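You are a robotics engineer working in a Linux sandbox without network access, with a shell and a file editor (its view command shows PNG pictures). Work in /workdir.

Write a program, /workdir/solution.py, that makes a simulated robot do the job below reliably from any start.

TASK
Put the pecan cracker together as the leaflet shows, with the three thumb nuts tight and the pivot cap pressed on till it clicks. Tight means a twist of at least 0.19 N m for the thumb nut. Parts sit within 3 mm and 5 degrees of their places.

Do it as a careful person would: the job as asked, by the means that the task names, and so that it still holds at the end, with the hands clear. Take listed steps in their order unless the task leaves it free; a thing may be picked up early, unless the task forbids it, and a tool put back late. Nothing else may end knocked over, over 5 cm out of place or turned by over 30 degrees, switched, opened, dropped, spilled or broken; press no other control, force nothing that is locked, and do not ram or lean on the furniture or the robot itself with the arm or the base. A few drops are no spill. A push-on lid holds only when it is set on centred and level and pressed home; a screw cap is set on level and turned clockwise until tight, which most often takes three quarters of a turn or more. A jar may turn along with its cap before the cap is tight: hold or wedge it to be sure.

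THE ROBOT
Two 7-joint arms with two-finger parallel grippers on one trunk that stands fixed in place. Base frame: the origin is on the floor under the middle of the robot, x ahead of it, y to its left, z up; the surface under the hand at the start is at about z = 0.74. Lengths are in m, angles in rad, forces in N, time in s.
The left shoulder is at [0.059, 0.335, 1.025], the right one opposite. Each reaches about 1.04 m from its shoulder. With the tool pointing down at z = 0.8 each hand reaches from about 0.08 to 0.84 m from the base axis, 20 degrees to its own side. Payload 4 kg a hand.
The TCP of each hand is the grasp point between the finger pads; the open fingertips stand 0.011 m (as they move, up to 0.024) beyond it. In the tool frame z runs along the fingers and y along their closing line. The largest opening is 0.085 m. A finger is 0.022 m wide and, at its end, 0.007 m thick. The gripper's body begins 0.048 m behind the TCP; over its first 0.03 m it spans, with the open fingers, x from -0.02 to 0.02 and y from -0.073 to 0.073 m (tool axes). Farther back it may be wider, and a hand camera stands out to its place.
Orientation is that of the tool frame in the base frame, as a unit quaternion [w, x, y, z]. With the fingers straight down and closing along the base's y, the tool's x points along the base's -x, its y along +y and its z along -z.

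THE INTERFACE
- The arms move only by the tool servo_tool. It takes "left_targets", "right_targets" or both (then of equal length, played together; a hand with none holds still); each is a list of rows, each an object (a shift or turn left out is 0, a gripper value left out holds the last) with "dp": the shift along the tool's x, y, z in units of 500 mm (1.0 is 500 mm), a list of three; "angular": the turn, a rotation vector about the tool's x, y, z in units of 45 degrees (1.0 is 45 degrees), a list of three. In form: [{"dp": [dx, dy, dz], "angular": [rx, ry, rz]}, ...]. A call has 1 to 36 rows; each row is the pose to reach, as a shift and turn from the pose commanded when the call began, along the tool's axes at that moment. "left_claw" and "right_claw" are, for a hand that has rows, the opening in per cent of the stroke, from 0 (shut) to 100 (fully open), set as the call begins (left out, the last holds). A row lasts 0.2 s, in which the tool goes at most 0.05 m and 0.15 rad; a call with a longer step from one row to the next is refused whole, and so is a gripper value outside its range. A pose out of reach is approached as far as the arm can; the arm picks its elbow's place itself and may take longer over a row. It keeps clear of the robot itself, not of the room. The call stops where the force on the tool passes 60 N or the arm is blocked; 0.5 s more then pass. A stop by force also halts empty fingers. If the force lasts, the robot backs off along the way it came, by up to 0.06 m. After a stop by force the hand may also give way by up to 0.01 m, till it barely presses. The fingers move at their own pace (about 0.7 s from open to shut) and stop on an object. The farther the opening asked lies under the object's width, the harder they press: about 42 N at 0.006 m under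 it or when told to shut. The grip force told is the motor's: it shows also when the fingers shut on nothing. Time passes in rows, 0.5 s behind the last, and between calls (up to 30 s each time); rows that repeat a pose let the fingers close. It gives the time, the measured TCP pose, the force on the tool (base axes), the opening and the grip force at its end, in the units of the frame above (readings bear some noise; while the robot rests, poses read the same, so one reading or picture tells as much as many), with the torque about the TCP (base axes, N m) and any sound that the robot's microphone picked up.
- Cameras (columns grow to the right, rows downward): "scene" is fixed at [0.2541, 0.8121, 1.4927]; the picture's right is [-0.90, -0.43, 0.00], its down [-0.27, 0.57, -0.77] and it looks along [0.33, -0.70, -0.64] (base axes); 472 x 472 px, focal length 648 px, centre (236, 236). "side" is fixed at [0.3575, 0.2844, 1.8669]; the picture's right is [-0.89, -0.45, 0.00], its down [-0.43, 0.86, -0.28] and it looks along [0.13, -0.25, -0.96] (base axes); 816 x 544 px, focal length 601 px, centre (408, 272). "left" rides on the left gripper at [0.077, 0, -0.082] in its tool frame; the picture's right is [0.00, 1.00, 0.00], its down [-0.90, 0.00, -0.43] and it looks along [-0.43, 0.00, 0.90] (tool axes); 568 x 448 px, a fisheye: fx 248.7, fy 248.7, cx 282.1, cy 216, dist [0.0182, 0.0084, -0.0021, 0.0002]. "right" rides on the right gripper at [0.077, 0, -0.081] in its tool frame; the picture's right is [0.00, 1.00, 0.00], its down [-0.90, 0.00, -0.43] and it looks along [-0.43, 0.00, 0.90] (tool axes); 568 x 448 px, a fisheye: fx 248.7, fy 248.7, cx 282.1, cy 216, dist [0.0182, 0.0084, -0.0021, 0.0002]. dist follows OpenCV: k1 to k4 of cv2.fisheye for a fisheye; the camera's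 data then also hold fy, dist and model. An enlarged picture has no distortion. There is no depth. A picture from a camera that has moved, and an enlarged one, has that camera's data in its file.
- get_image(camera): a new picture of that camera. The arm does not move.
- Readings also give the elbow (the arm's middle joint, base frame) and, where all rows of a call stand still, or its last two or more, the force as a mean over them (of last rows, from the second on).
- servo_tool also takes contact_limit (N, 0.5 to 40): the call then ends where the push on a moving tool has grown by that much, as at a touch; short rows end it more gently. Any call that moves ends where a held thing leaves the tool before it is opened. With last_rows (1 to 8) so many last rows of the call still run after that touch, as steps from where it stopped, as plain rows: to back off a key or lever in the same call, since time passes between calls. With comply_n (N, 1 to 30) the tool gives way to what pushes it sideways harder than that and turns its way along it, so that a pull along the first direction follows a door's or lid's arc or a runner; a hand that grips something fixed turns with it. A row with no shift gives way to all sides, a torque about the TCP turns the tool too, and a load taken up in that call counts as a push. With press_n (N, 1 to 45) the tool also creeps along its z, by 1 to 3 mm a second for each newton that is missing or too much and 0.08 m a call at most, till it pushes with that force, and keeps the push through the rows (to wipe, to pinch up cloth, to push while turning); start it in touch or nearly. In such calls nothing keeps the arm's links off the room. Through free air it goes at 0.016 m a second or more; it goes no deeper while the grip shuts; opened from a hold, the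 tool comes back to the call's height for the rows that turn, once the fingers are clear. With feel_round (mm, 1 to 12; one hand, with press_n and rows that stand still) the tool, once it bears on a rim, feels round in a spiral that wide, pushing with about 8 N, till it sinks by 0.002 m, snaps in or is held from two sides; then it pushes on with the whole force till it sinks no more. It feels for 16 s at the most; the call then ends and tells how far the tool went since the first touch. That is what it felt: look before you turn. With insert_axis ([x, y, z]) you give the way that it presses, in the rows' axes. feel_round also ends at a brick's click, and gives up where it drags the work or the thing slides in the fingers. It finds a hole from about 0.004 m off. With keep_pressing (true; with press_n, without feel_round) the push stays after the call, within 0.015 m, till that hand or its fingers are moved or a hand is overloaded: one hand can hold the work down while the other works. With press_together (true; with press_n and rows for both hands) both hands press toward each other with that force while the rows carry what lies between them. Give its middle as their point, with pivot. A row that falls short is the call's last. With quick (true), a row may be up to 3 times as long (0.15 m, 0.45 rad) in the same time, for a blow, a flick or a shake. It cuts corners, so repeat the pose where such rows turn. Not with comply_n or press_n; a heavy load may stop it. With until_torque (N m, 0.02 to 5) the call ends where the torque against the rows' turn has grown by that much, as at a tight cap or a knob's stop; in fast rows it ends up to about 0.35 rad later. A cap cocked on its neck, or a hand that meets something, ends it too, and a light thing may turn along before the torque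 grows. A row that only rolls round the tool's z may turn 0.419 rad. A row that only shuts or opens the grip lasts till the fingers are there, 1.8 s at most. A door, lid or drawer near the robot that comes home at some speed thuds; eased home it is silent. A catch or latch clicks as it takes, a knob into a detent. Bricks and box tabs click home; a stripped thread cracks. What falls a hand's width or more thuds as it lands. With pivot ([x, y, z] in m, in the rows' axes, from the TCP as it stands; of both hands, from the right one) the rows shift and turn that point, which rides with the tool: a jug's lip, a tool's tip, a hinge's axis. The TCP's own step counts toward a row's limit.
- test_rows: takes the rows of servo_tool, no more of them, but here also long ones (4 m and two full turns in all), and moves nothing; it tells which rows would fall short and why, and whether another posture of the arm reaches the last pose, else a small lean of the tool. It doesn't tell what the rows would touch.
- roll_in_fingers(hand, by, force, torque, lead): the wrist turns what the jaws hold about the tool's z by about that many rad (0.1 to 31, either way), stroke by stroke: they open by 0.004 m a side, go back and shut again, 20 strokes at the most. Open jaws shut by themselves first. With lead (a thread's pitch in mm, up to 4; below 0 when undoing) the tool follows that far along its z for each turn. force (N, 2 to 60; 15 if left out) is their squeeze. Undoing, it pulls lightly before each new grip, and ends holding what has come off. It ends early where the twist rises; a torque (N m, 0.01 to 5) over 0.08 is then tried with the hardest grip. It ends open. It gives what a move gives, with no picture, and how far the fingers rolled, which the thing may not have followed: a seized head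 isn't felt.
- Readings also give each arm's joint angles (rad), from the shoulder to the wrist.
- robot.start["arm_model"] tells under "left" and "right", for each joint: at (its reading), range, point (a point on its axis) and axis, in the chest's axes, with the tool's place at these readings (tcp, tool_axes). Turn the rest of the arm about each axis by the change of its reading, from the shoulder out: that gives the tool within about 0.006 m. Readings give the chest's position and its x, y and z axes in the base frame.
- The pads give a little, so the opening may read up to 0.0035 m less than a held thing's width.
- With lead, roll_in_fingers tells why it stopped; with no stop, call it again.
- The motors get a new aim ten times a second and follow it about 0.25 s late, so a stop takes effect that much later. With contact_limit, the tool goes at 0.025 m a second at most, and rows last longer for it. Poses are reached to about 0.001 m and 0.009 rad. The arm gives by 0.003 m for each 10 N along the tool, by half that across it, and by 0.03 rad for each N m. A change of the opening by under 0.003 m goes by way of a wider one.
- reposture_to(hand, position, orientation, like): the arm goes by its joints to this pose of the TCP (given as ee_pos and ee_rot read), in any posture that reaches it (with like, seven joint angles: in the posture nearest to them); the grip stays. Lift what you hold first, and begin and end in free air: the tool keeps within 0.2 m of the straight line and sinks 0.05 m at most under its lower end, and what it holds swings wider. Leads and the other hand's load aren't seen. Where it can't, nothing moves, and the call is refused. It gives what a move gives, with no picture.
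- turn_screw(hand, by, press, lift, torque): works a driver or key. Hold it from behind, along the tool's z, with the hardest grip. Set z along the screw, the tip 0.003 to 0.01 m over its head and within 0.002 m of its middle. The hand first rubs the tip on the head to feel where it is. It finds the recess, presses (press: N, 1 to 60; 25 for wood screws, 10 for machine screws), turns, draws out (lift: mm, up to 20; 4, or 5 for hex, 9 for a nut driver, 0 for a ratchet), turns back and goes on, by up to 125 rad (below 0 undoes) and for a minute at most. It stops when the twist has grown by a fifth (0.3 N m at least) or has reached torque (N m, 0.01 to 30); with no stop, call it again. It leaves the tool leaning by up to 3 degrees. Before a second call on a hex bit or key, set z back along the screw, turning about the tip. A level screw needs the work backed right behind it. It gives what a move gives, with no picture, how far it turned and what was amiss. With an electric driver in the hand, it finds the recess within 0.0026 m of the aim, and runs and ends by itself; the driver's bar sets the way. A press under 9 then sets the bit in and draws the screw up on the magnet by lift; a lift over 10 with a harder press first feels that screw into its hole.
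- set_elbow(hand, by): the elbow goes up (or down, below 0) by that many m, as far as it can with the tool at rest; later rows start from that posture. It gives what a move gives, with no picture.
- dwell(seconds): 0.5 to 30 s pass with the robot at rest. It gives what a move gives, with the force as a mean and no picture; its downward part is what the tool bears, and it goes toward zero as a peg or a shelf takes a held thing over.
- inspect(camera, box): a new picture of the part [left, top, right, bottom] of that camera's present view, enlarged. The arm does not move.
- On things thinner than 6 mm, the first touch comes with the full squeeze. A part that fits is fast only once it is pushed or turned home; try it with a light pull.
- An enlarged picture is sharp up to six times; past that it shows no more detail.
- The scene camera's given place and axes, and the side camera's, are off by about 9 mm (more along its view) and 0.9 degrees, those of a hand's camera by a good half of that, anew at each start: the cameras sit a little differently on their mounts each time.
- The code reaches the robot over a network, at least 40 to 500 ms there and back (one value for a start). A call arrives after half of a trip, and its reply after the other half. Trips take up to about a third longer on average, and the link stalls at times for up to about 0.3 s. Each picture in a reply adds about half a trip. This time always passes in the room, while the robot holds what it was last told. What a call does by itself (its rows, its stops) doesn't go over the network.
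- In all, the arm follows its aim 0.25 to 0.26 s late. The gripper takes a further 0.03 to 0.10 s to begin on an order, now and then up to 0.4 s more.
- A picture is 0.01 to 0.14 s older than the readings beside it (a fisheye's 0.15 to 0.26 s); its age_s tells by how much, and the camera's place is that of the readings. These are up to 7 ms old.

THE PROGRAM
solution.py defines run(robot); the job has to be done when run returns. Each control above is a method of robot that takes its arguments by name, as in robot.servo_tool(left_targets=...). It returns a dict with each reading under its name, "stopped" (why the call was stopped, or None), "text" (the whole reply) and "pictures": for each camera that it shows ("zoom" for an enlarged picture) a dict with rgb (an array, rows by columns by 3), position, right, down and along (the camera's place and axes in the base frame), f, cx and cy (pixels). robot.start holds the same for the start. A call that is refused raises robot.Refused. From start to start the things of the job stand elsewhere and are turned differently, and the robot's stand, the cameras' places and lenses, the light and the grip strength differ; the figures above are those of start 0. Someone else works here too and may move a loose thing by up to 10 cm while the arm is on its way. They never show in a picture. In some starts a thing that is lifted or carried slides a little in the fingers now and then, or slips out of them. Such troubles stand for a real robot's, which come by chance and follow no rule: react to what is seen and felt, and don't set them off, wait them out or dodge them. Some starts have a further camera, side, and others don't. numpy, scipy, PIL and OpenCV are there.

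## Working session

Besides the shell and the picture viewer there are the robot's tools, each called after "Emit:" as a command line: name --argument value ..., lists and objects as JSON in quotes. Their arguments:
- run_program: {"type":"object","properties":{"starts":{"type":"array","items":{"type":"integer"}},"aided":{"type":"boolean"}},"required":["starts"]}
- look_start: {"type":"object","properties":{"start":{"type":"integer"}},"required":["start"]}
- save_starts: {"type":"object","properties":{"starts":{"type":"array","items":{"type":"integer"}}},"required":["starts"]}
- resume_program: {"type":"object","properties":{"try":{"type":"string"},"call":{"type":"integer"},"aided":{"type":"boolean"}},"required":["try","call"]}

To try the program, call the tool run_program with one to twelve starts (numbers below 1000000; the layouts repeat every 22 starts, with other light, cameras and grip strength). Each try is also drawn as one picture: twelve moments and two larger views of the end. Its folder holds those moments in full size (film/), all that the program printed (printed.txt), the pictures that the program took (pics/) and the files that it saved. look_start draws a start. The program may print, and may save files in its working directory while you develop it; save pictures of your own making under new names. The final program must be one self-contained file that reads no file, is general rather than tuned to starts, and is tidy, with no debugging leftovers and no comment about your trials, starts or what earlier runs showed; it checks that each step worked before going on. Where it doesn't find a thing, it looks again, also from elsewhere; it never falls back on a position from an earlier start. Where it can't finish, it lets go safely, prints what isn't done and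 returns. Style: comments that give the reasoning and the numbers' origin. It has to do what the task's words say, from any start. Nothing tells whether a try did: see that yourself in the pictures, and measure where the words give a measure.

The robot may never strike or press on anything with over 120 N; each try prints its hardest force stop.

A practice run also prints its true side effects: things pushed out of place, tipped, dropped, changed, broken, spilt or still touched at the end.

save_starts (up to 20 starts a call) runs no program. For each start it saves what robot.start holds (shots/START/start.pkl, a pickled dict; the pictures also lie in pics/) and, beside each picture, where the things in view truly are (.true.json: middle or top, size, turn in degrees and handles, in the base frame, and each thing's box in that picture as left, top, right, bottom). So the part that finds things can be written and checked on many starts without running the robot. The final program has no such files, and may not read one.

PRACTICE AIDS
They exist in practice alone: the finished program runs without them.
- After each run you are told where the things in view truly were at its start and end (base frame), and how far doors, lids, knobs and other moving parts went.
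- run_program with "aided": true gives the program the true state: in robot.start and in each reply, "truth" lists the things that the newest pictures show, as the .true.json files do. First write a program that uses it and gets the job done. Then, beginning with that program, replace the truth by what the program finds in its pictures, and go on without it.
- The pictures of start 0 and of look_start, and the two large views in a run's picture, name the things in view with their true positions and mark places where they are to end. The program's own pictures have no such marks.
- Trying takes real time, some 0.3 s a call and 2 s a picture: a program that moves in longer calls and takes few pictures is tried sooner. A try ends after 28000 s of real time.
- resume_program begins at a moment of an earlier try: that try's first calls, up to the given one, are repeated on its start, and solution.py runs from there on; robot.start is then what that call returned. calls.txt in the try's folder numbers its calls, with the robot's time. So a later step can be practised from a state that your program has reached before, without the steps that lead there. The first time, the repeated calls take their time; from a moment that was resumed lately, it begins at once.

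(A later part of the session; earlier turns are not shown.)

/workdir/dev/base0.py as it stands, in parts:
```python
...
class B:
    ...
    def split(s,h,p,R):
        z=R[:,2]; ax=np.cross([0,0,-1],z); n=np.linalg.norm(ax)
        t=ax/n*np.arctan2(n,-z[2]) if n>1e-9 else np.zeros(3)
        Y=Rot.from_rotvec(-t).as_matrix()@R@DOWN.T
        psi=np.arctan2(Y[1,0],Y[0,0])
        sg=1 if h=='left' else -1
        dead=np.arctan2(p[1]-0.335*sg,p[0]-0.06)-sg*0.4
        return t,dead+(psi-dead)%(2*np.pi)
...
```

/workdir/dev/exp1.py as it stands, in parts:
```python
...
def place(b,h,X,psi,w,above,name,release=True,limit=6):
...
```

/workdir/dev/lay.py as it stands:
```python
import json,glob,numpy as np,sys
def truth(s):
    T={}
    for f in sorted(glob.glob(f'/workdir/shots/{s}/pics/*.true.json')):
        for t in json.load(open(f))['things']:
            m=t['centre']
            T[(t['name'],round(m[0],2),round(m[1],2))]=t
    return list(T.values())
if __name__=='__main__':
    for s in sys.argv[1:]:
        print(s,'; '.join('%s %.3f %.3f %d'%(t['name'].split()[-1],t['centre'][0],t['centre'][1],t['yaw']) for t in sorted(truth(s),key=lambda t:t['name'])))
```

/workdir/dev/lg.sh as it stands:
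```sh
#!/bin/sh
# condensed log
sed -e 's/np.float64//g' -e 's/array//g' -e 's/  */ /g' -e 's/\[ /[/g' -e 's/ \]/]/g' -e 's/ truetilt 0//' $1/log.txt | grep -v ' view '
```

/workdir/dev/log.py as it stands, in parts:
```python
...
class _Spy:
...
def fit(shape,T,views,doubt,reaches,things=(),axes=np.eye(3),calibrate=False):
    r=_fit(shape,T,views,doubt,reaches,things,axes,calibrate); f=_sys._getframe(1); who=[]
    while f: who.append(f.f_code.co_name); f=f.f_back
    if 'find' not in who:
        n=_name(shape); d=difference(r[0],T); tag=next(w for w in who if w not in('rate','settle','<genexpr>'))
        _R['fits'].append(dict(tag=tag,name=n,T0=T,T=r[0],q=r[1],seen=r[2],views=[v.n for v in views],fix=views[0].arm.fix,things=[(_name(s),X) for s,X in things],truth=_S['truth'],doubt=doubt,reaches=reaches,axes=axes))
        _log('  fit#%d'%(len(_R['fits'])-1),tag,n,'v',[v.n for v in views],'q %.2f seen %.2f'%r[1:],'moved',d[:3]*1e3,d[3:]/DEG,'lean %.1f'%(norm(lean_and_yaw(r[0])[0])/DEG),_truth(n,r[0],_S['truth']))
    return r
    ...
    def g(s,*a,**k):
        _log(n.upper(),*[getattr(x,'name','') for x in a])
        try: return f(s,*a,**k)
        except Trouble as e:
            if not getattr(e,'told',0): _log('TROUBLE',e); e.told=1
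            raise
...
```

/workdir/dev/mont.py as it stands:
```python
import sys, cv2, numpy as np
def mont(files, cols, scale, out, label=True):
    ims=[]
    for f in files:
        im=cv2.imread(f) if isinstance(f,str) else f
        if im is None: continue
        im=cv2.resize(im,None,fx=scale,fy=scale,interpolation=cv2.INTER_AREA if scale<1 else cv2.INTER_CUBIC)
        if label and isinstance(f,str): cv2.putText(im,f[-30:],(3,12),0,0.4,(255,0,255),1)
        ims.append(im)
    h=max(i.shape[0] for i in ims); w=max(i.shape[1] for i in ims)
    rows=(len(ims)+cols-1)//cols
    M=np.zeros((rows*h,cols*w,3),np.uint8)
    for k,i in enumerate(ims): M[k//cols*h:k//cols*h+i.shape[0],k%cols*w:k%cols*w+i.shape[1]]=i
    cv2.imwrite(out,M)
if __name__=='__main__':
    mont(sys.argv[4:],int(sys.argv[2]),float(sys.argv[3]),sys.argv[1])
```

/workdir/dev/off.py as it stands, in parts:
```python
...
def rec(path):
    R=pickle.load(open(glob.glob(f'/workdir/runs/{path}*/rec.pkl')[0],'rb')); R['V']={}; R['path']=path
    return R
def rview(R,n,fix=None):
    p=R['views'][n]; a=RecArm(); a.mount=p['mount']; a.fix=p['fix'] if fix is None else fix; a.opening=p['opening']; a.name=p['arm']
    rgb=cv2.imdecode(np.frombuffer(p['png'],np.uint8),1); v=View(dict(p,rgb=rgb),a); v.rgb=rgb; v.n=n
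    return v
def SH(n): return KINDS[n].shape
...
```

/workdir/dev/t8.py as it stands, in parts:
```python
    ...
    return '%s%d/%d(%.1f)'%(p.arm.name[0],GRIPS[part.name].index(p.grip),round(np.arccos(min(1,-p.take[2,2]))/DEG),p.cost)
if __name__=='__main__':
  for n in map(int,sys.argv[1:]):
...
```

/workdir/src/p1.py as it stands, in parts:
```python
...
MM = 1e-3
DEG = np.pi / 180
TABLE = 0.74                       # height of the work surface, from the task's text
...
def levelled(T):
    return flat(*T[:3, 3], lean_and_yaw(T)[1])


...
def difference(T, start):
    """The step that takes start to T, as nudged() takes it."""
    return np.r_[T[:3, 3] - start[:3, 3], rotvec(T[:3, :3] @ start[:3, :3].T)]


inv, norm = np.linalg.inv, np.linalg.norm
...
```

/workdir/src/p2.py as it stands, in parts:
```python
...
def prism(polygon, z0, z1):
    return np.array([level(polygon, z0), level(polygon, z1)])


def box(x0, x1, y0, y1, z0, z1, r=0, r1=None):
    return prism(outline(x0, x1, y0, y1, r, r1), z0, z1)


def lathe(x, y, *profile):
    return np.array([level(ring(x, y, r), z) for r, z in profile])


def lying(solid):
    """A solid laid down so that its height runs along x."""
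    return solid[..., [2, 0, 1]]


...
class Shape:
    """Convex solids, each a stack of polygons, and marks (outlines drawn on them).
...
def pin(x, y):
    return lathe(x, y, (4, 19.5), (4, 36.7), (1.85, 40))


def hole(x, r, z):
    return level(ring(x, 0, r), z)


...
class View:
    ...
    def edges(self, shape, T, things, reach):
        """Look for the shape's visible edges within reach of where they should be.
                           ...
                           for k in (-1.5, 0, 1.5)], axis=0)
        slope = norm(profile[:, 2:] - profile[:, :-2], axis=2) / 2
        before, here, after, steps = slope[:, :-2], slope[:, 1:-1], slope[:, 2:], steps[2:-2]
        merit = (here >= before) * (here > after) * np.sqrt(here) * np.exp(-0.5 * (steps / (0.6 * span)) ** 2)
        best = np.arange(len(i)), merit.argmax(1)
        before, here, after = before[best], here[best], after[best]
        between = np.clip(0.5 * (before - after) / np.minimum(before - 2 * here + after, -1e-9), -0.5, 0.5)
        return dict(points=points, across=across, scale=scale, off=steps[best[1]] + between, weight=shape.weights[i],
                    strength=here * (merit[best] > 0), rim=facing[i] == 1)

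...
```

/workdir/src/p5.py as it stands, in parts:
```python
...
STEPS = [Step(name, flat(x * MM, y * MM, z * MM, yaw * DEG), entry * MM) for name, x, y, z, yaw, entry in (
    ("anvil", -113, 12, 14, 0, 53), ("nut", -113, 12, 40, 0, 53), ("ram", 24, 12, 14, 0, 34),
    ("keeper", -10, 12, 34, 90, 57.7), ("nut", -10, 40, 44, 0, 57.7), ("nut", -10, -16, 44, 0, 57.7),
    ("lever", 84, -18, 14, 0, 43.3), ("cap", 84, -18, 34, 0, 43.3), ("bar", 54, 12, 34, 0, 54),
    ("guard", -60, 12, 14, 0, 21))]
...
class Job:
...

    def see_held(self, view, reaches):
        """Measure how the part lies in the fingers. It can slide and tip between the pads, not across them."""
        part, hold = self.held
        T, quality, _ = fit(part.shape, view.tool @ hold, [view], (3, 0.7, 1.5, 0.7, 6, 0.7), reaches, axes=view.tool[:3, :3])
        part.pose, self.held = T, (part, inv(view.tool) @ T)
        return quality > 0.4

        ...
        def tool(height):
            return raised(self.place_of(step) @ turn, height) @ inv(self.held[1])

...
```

View /workdir/out/m1.png

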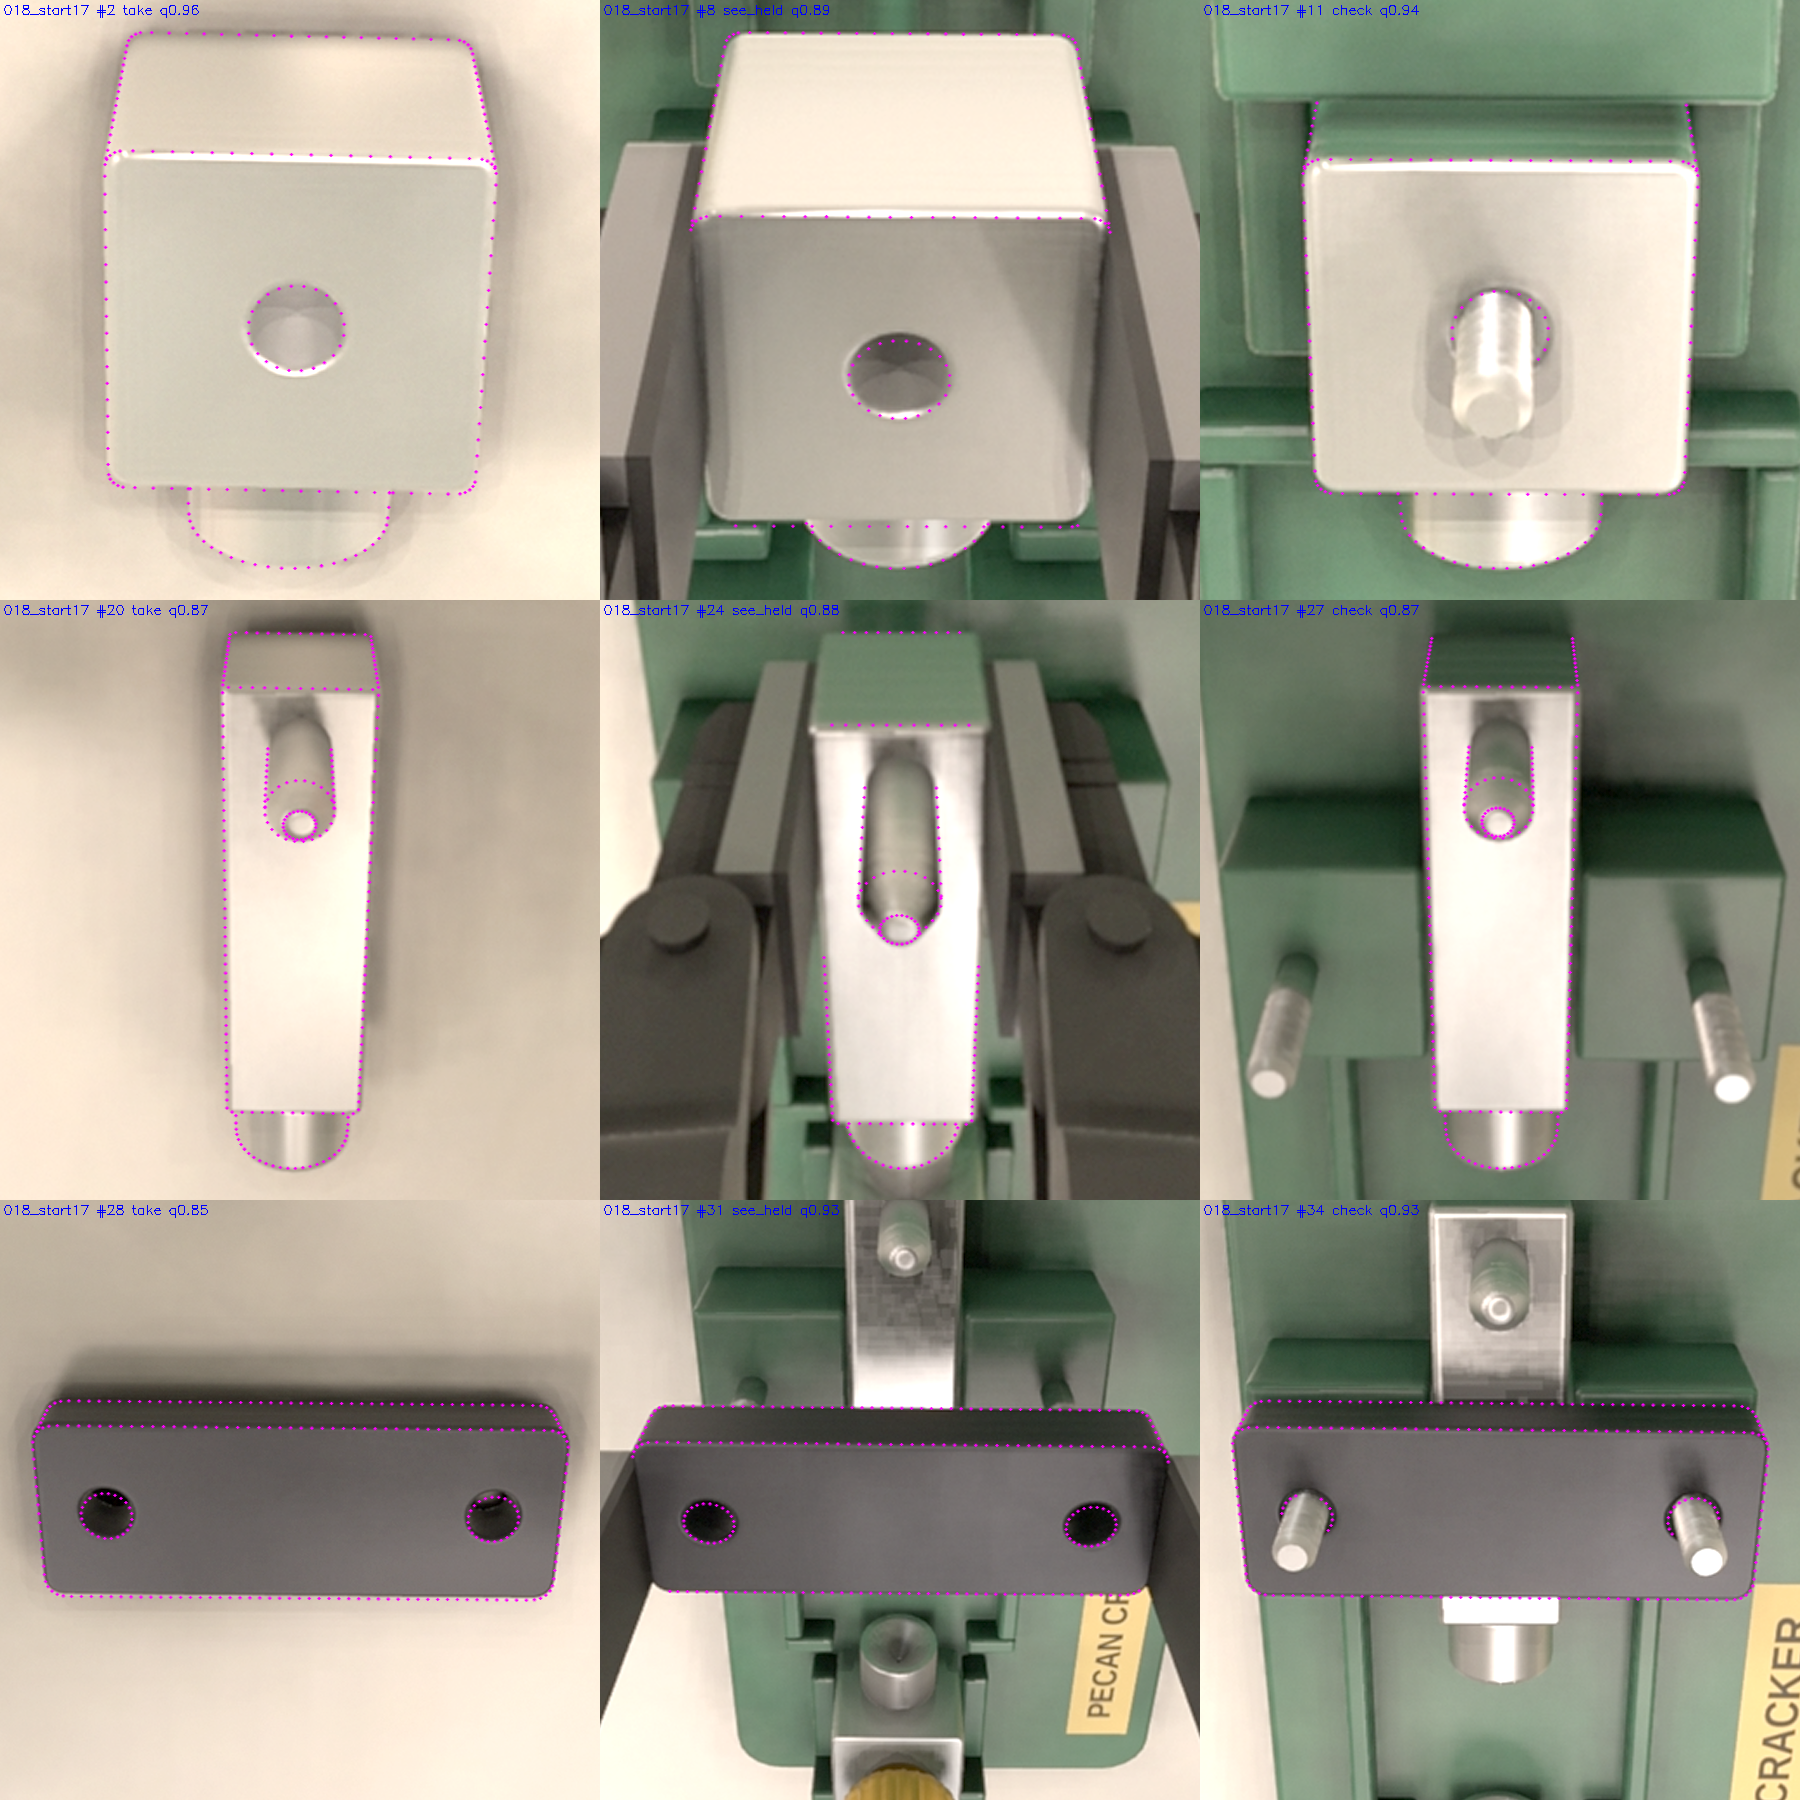

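View /workdir/out/m2.png

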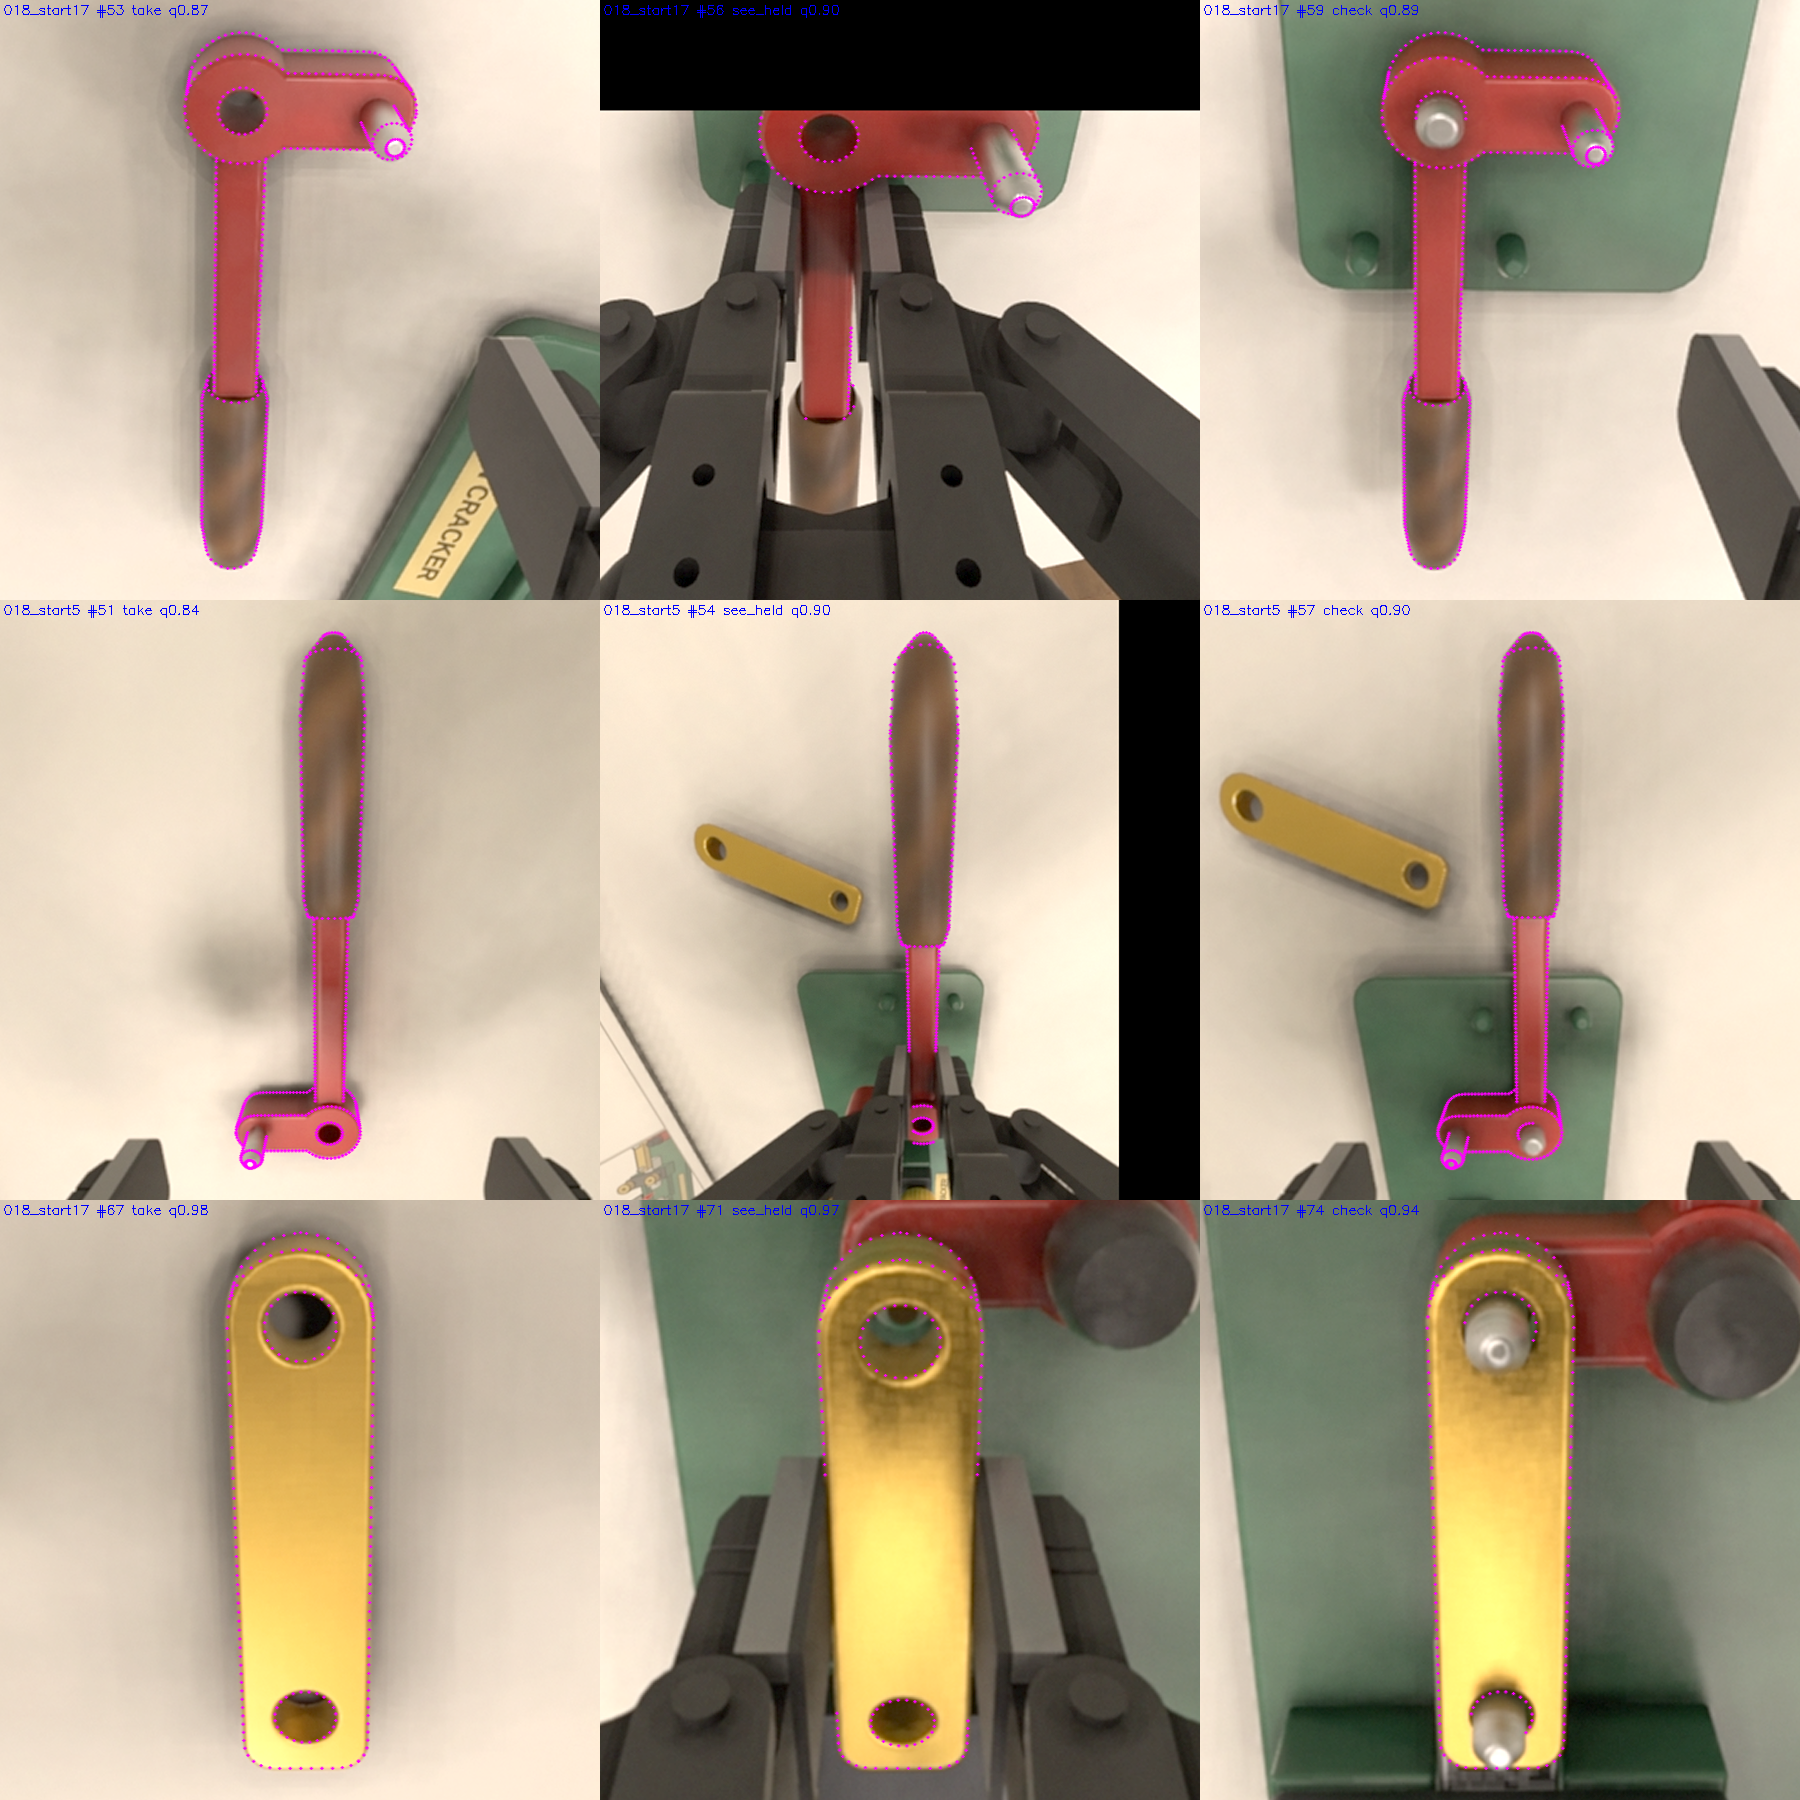

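```bash
cd /workdir/dev; cat > refine.py <<'E'
from off import *
B={
 'nut':(lambda R,z0,z1,rh,c:Shape([lathe(0,0,(R,z0),(R,z1)),lathe(0,0,(7,0),(7,z0))],[hole(0,rh,z1+c)]),[12.4,5.5,14.8,3.25,0.1]),
 'cap':(lambda r0,z0,r1,h1,r2,h2:Shape([lathe(0,0,(r0,z0),(r1,h1),(r2,h2))],[hole(0,r2,h2)]),[9.7,0.4,9.6,11,8,15.8]),
 'anvil':(lambda a,b,z0,h,r,nz,nr,nx,rh,hz:Shape([box(-a,a,-b,b,z0,h,r),lying(lathe(0,nz,(nr,a),(nr,nx)))],[hole(0,rh,hz)]),[14.9,14.9,0.2,25.6,1.4,9.8,9,27,3.9,25.6]),
 'ram':(lambda x0,x1,w,z0,h,nz,nr,nx:Shape([box(x0,x1,-w,w,z0,h),lying(lathe(0,nz,(nr,nx),(nr,x0))),pin(0,0)]),[-60,8,9.7,0.2,19.5,9.5,8.9,-72]),
 'keeper':(lambda a,b,z0,h,r,rh,hz:Shape([box(-a,a,-b,b,z0,h,r)],[hole(-28,rh,hz),hole(28,rh,hz)]),[37.9,13.9,0.2,9.3,3,3.8,9.6]),
 'bar':(lambda x0,x1,b,z0,h,r,rh,hz:Shape([box(x0,x1,-b,b,z0,h,r,b-0.05)],[hole(-30,rh,hz),hole(30,rh,hz)]),[-39.8,39.8,9.35,0.2,9.4,4.5,4.6,9.9]),
 'guard':(lambda a,w,h0,w1,h1,z0:Shape([lying(prism(np.array([(w,z0),(w,h0),(w1,h1),(-w1,h1),(-w,h0),(-w,z0)]),-a,a))]),[27.3,22.9,32.7,15.6,39.7,0.1]),
}
ZS={st.name:[] for st in STEPS}
for st in STEPS: ZS[st.name].append(st.place[2,3])
def samples(paths,name):
    out=[]
    for p in paths:
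        R=rec(p); F=R['fits']; hold=None; seen=set()
        for k,f in enumerate(F):
            if f['name']!=name: continue
            n=f['views'][0]
            if f['tag']=='take':
                hold=None
                if f['q']<max(g['q'] for g in F if g['name']==name and g['views']==f['views']) or f['q']<0.6: continue
                v=rview(R,n,f['fix']); T=levelled(f['T']); T[2,3]=TABLE+(4*MM if f['T0'][2,3]>TABLE+2.5*MM else 0); ax=np.eye(3); d=(3,3,0.02,.02,.02,3)
            elif f['tag']=='see_held':
                if n in seen: continue
                seen.add(n); v=rview(R,n,f['fix'])
                if hold is None: hold=inv(v.tool)@f['T0']; cnt=0
                cnt+=1
                if cnt>2: continue
                T=v.tool@hold; ax=v.tool[:3,:3]; d=(3,1,0.02,.5,.7,.7)
            elif f['tag']=='check' and f['q']>0.6:
                v=rview(R,n,f['fix']); T=levelled(f['T0']); ax=np.eye(3); d=(3,3,0.02,.02,.02,3)
            else: continue
            out.append([f['tag'],v,T,d,ax,[(SH(a),X) for a,X in f['things'] if norm(X[:3,3]-T[:3,3])<0.15],p,k])
    return out
def cost(S,data,update=False):
    tot=[]
    for s in data:
        tag,v,T,d,ax,th=s[:6]
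        T1,q,_=fit(S,T,[v],d,(1.5,0.8,0.5) if update else (0.5,),th,ax)
        if update: s[2]=T1
        e=v.edges(S,T1,th,0.8*MM); r=e['off']/e['scale']/MM; w=e['weight']*np.minimum(e['strength']/0.03,1)**2
        tot.append((w*r**2/(r**2+0.2**2)).sum()/w.sum())
    return np.mean(tot)
def bias(S,data):
    for tag in ('take','see_held','check'):
        o=[]
        for s in data:
            if s[0]!=tag: continue
            T,q,_=fit(S,s[2],[s[1]],(3,3,3,1,3,3) if tag!='take' else (3,3,3,.2,.2,3),(1.5,1,0.6,0.4),s[5],s[4]); dd=difference(T,s[2]); o.append((dd[2]*1e3,norm(dd[3:5])/DEG,q))
        o=np.array(o)
        if len(o): print('  ',tag,len(o),'dz %.2f+-%.2f tilt %.1f q %.2f min %.2f'%(o[:,0].mean(),o[:,0].std(),o[:,1].mean(),o[:,2].mean(),o[:,2].min()))
if __name__=='__main__':
    paths=sys.argv[1].split(',')
    for name in sys.argv[2:]:
        mk,p=B[name]; p=np.array(p,float); data=samples(paths,name)
        if len(data)>36: data=[data[i] for i in np.linspace(0,len(data)-1,36).astype(int)]
        if not data: continue
        cost(mk(*p),data,True); print(name,len(data),'old model'); bias(SH(name),data)
        for h in (0.25,0.12,0.06):
            c=cost(mk(*p),data,True); c=cost(mk(*p),data)
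            for i in range(len(p)):
                for sg in (1,-1):
                    ok=False
                    for _ in range(4):
                        q=p.copy(); q[i]+=sg*h; cq=cost(mk(*q),data)
                        if cq<c-1e-3: p,c,ok=q,cq,True
                        else: break
                    if ok: break
        print(name,p.round(2).tolist(),'%.3f'%c); bias(mk(*p),data); sys.stdout.flush()
E
export OMP_NUM_THREADS=1; P=018_start17,018_start5,018_start21; (timeout 560 python refine.py $P nut cap > ../out/a.txt 2>&1 & timeout 560 python refine.py $P anvil bar keeper ram > ../out/b.txt 2>&1; wait); cat ../out/a.txt ../out/b.txt
```

```text
nut 27 old model
   take 7 dz -2.45+-0.73 tilt 0.0 q 0.88 min 0.82
   see_held 14 dz -2.22+-0.63 tilt 1.3 q 0.95 min 0.90
   check 6 dz -1.24+-0.66 tilt 1.7 q 0.90 min 0.87
nut [12.15, 5.36, 15.05, 3.19, 0.1] 0.361
   take 7 dz 0.23+-0.49 tilt 0.0 q 0.90 min 0.87
   see_held 14 dz 0.39+-0.57 tilt 0.4 q 0.95 min 0.89
   check 6 dz 1.55+-0.41 tilt 0.9 q 0.84 min 0.79
cap 8 old model
   take 2 dz -1.80+-0.23 tilt 0.0 q 0.81 min 0.78
   see_held 4 dz -1.87+-1.12 tilt 0.9 q 0.67 min 0.50
   check 2 dz -0.18+-0.39 tilt 0.3 q 0.97 min 0.96
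cap [9.95, 0.15, 9.85, 10.88, 8.0, 15.43] 0.301
   take 2 dz -0.98+-0.34 tilt 0.0 q 0.94 min 0.93
   see_held 4 dz -2.15+-1.69 tilt 0.6 q 0.80 min 0.74
   check 2 dz 0.33+-0.41 tilt 0.3 q 0.90 min 0.88
anvil 12 old model
   take 3 dz -0.97+-0.76 tilt 0.0 q 0.93 min 0.91
   see_held 6 dz 0.78+-0.17 tilt 0.6 q 0.93 min 0.88
   check 3 dz 0.70+-0.30 tilt 0.4 q 0.95 min 0.94
anvil [14.78, 14.96, -0.42, 25.54, 0.83, 10.17, 9.12, 26.88, 3.9, 25.35] 0.221
   take 3 dz -1.51+-0.66 tilt 0.0 q 0.96 min 0.94
   see_held 6 dz 0.19+-0.11 tilt 0.2 q 0.96 min 0.94
   check 3 dz 0.19+-0.30 tilt 0.4 q 0.95 min 0.94
bar 7 old model
   take 2 dz 0.43+-0.27 tilt 0.0 q 0.98 min 0.98
   see_held 4 dz 2.61+-0.39 tilt 0.7 q 0.95 min 0.94
   check 1 dz 1.97+-0.00 tilt 1.0 q 0.94 min 0.94
bar [-40.55, 39.93, 9.47, -0.3, 9.46, 4.5, 4.72, 10.15] 0.342
   take 2 dz -1.10+-0.29 tilt 0.0 q 0.98 min 0.98
   see_held 4 dz 1.50+-0.38 tilt 1.2 q 0.97 min 0.94
   check 1 dz 0.48+-0.00 tilt 1.5 q 0.96 min 0.96
keeper 8 old model
   take 2 dz -0.44+-0.04 tilt 0.1 q 0.93 min 0.87
   see_held 4 dz -0.01+-0.37 tilt 0.2 q 0.93 min 0.91
   check 2 dz 0.47+-0.19 tilt 1.0 q 0.96 min 0.95
keeper [37.96, 13.78, 0.08, 9.3, 2.88, 3.8, 9.6] 0.225
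   take 2 dz -0.44+-0.07 tilt 0.1 q 0.97 min 0.96
   see_held 4 dz 0.21+-0.44 tilt 0.4 q 0.96 min 0.96
   check 2 dz 0.46+-0.15 tilt 0.8 q 0.96 min 0.95
ram 8 old model
   take 2 dz -1.05+-0.13 tilt 0.0 q 0.87 min 0.85
   see_held 4 dz -0.05+-0.43 tilt 0.9 q 0.90 min 0.88
   check 2 dz -0.89+-0.00 tilt 0.6 q 0.87 min 0.86
ram [-59.63, 8.12, 9.82, 0.2, 19.25, 9.75, 8.9, -71.75] 0.394
   take 2 dz -0.36+-0.07 tilt 0.0 q 0.86 min 0.83
   see_held 4 dz -0.00+-0.35 tilt 0.2 q 0.91 min 0.89
   check 2 dz -0.81+-0.18 tilt 0.7 q 0.89 min 0.89
```

```bash
cd /workdir; dev/lg.sh runs/018_start21 | awk '/MOUNT nut/{n++} n>=1' | cut -c1-200 | grep -v '^ *File\|^ *~\|TEXT' | head -24; echo; dev/lg.sh runs/018_start5 | awk '/INSERT.* cap/{n++} n>=1' | cut -c1-200 | grep -v '^ *File\|^ *~\|TEXT' | head -34
```

```text
 391 MOUNT nut
 392 PLAN nut right grip 0 tilt 0 cost 1.5 direct
 396 play l 21 t=174 goal [400. 450. 1080.] off [-0.9 0. -0.7] 0.4 open 84.6 F [0.1 1.1 0.2] M [-0.01 0.02 0.] q7 2.80 
 401 play r 39 t=183 goal [412. -254.8 827.7] off [-1. -0.41 -0.86] 0.1 open 85.3 F [1.5 -0.2 -0.3] M [-0.02 0. 0.01] q7 -2.10 
 403 fit#12 take nut v [16] q 0.76 seen 0.12 moved [0.11 0.4 -0.01] [-0.01 0. -2.72] lean 0.0 err [0.11 -0.39 -0.01] yaw 0
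 404 play r 2 t=185 goal [412.1 -254.4 807.6] off [-0.81 0.49 -0.05] 0.1 open 43.6 F [0.1 -0.2 0.] M [0.05 -0.01 0.] q7 -2.11 
 405 play r 13 t=188 goal [412.1 -254.4 767.6] off [0.19 -0.51 -0.45] 0.1 open 43.6 F [-0.4 -0.7 -0.8] M [0.02 0.02 -0.02] q7 -2.06 {'contact_limit': 8} 
 407 play r 3 t=190 goal [412.1 -254.5 767.6] off [0.36 -0.44 -0.18] 0.1 open 25.8 F [0.8 0.4 -0.8] M [0.01 -0.03 0.02] q7 -2.06 
 407 INSERT right nut 
 414 play r 25 t=196 goal [417. -70.6 839.4] off [0.86 -0.13 1.33] 0.1 open 25.8 F [0. 0.3 0.] M [0.02 0. -0.04] q7 -0.56 
 416 fit#13 see_held nut v [17] q 0.42 seen 0.09 moved [0.53 0.38 0.28] [-3.12 8.99 0.02] lean 9.5 err [1.88 0.22 0.44] yaw 0 truetilt 1
 416 fit#14 see_bed bed v [17] q 0.90 seen 0.93 moved [-0.52 -0.41 0.46] [-0.07 -0.04 0.08] lean 0.1 err [0.11 -0.37 0.46] yaw -0
 418 play r 4 t=198 goal [411.8 -72.8 824.5] off [1.38 0.77 0.64] 0.3 open 25.8 F [0. 0.1 -0.5] M [-0.01 0. 0.02] q7 -0.73 
 420 fit#15 see_held nut v [18] q 0.69 seen 0.08 moved [-1.28 -0.43 1.14] [-2.4 6.98 -0.03] lean 7.3 err [2.04 -0.23 4.27] yaw 0 truetilt 10
 420 fit#16 see_bed bed v [18] q 0.92 seen 0.17 moved [-0.57 -0.34 -0.19] [0.02 -0.01 0.] lean 0.0 err [-0.46 -0.71 -0.19] yaw -0
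 424 play r 13 t=202 goal [409.5 -73.8 810.8] off [0.33 0.63 4.07] 0.1 open 25.8 F [0.7 0.3 -0.3] M [0.03 0. 0.] q7 -0.91 {'contact_limit': 6} stopped in row 12 (right hand): the force on the tool cha
 427 play r 8 t=204 goal [409.8 -73.2 814.9] off [0.5 0.5 -1.1] 0.1 open 25.8 F [-0.5 -0.9 4.3] M [0. 0.01 0.01] q7 -0.91 {'press_n': 6} 
 428 play r 3 t=206 goal [410.3 -72.7 813.8] off [0. 0. -0.1] 0.0 open 25.8 F [-1.4 -1.5 4.5] M [-0.05 -0.03 -0.02] q7 -0.91 
 430 play r 2 t=207 goal [410.3 -72.7 819.7] off [-0. -0.4 -3.24] 0.4 open 25.8 F [-2.4 -0.9 -1.2] M [0.01 0.07 0.02] q7 -0.90 
 432 play r 3 t=208 goal [409.5 -73.8 821.8] off [0.43 -0.77 -0.73] 0.2 open 25.8 F [0.1 -0.3 -1.] M [-0.04 0.04 0.] q7 -0.90 
 433 fit#17 see_held nut v [19] q 0.61 seen 0.09 moved [-1.77 -0.55 -0.56] [-1.86 5.47 0.] lean 5.6 err [0.32 0.22 5.78] yaw 0 truetilt 17
 433 fit#18 see_bed bed v [19] q 0.88 seen 0.21 moved [0.06 0.1 -0.02] [0.01 -0.01 -0.02] lean 0.0 err [-0.4 -0.61 -0.02] yaw -0
 436 play r 10 t=211 goal [408.9 -74. 810.9] off [0.45 -0.43 9.09] 0.3 open 25.8 F [-0.7 -0.3 -0.4] M [0.01 0.05 0.01] q7 -1.03 {'contact_limit': 6} stopped in row 4 (right hand): the force on the too
 437 play r 1 t=212 goal [409.3 -74.4 823.] off [1. 0.3 0.5] 0.1 open 25.8 F [0.2 -0.1 -0.5] M [-0.03 0.01 0.02] q7 -1.03 

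1068 INSERT right cap 
1072 play r 26 t=879 goal [639.4 -58. 838.4] off [0.86 -1.58 0.09] 0.2 open 20.3 F [0.2 -0.1 0.3] M [-0.02 0.03 -0.04] q7 0.04 
1074 fit#59 see_held cap v [44] q 0.51 seen 0.05 moved [-0.92 -1.13 -1.83] [-6.24 5.19 0.02] lean 8.2 err [-0.87 -0.95 -0.95] yaw 0 truetilt 1
1074 fit#60 see_bed bed v [44] q 0.91 seen 0.40 moved [-0.29 0.78 0.43] [-0.07 0.01 -0.14] lean 0.1 err [-0.24 1.07 0.43] yaw -0
1075 play r 4 t=881 goal [637.3 -59.1 816.3] off [0.62 -0.62 0.38] 0.1 open 20.3 F [0. -0.1 1.] M [0.01 0.02 0.02] q7 -0.05 
1077 fit#61 see_held cap v [45] q 0.92 seen 0.05 moved [0.33 0.5 -0.54] [0.36 -0.32 -0.] lean 0.3 err [-0.04 1.04 -0.07] yaw 0 truetilt 8
1077 fit#62 see_bed bed v [45] q 0.62 seen 0.08 moved [-0.27 -0.81 0.02] [0. -0. 0.16] lean 0.0 err [-0.51 0.26 0.02] yaw -0
1080 play r 13 t=884 goal [637.1 -60.3 802.1] off [0.33 -0.16 1.74] 0.2 open 20.3 F [-1.7 -1.8 3.7] M [-0.05 0.04 -0.03] q7 -0.05 {'contact_limit': 6} 
1086 play r 15 t=888 goal [637.1 -60.3 802.1] off [1.53 1.44 -3.66] 0.3 open 20.3 F [-12. -7.5 29.4] M [-0.21 0.28 0.01] q7 -0.06 {'press_n': 30} {'heard': 'snap'}
1088 play r 3 t=889 goal [638.6 -58.9 798.4] off [0. 0. 0.] 0.0 open 20.3 F [-10.7 -7.8 28.8] M [-0.24 0.3 0.] q7 -0.05 
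1091 play r 3 t=892 goal [638.6 -58.9 798.4] off [0.3 0. 1.] 0.1 open 28.0 F [0.2 -0.1 -0.4] M [-0.03 -0.03 0.02] q7 -0.05 {'heard': 'pop'}
1093 play r 4 t=893 goal [638.8 -58.9 858.9] off [1.65 1.1 -19.7] 0.5 open 28.0 F [-1.1 -0.3 -0.6] M [-0.03 0.01 0.01] q7 -0.01 
1093 CHECK cap cap
1093 play r 3 t=895 goal [639.5 -58.5 852.2] off [0.94 0.73 -12.91] 0.3 open 85.2 F [-0.4 -0.4 0.5] M [-0.01 -0.02 -0.02] q7 -0.01 
1095 fit#63 see_bed bed v [46] q 0.96 seen 0.19 moved [0.13 0.2 -0.16] [0.02 -0.01 0.01] lean 0.0 err [-0.38 0.46 -0.16] yaw -0
1095 fit#64 check cap v [46] q 0.96 seen 0.07 moved [0.24 0.59 0.06] [0.11 0.33 -0.1] lean 0.3 err [0.29 0.75 -2.13] yaw 0
1095 MOUNT bar
1095 PLAN bar right grip 0 tilt 0 cost 0.9 direct
1097 play r 16 t=899 goal [711.5 -165.2 825.9] off [1.48 0.31 -9.25] 0.1 open 85.2 F [0. -0.4 0.6] M [0. -0.02 0.] q7 -0.88 
1099 fit#65 take bar v [47] q 0.97 seen 0.26 moved [-0.07 -0.05 0.05] [0.01 0.03 0.12] lean 0.0 err [0.45 0.73 0.05] yaw 0
1099 fit#66 take bar v [47] q 0.89 seen 0.26 moved [-0.38 0.05 -0.05] [-0.01 -0.01 0.08] lean 0.0 err [0.14 0.83 -0.05] yaw -180
1100 play r 2 t=901 goal [711.4 -165.3 806.] off [1.55 -0.43 -4.6] 0.8 open 36.5 F [0.2 0.2 2.3] M [0.04 0.08 -0.01] q7 -0.90 
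1101 play r 12 t=904 goal [711.4 -165.3 766.] off [-0.35 -0.23 -3.1] 0.5 open 36.9 F [-1.4 0.2 2.7] M [0.08 0. 0.01] q7 -0.91 {'contact_limit': 8} 
1102 play r 3 t=906 goal [711.4 -165.3 765.5] off [0.32 -0.51 -1.15] 0.6 open 19.0 F [-1.3 0.6 4.3] M [0.04 -0.02 0.02] q7 -0.91 
1102 INSERT right bar 
1106 play r 16 t=910 goal [668.8 -27.4 837.8] off [-0.74 1.12 -5.49] 0.5 open 19.0 F [-0.9 -0.4 -0.7] M [0.03 0.01 0.01] q7 -2.20 
1107 fit#67 see_held bar v [48] q 0.94 seen 0.18 moved [0.13 -0.37 2.54] [-0.06 -0.07 0.41] lean 0.5 err [0.57 -0.3 1.22] yaw 1
1107 fit#68 see_bed bed v [48] q 0.94 seen 0.36 moved [0.59 0.06 -0.33] [0. -0.01 -0.05] lean 0.0 err [0.2 0.52 -0.33] yaw -0
1109 play r 4 t=911 goal [669.3 -27. 821.1] off [-0.28 0.6 -4.98] 0.6 open 19.0 F [0.3 -0.7 -0.6] M [0. -0.02 0.] q7 -2.21 
1110 fit#69 see_held bar v [49] q 0.95 seen 0.18 moved [0.06 -0.27 0.61] [-0.02 0.01 -0.03] lean 0.5 err [0.39 -0.95 0.96] yaw 0
1110 fit#70 see_bed bed v [49] q 0.59 seen 0.19 moved [0.02 0.06 -0.26] [0. -0.01 0.05] lean 0.0 err [0.23 0.59 -0.26] yaw -0
1116 play r 20 t=916 goal [669.3 -26.7 795.6] off [-0.08 -0.14 2.75] 0.6 open 19.0 F [0.2 -0.7 -0.2] M [-0.01 -0.02 -0.01] q7 -2.21 {'contact_limit': 6} stopped in row 18 (right hand): the force on th
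1118 play r 6 t=917 goal [669.2 -26.8 819.5] off [0.1 -0.5 0.15] 0.5 open 19.0 F [-0.4 0. -1.5] M [0.02 0.01 0.02] q7 -2.20 
1119 play r 3 t=918 goal [669.3 -26.7 820.6] off [0.02 -0.64 -0.55] 0.2 open 19.0 F [-0.3 0.1 -1.4] M [-0.02 0. -0.02] q7 -2.20 
```

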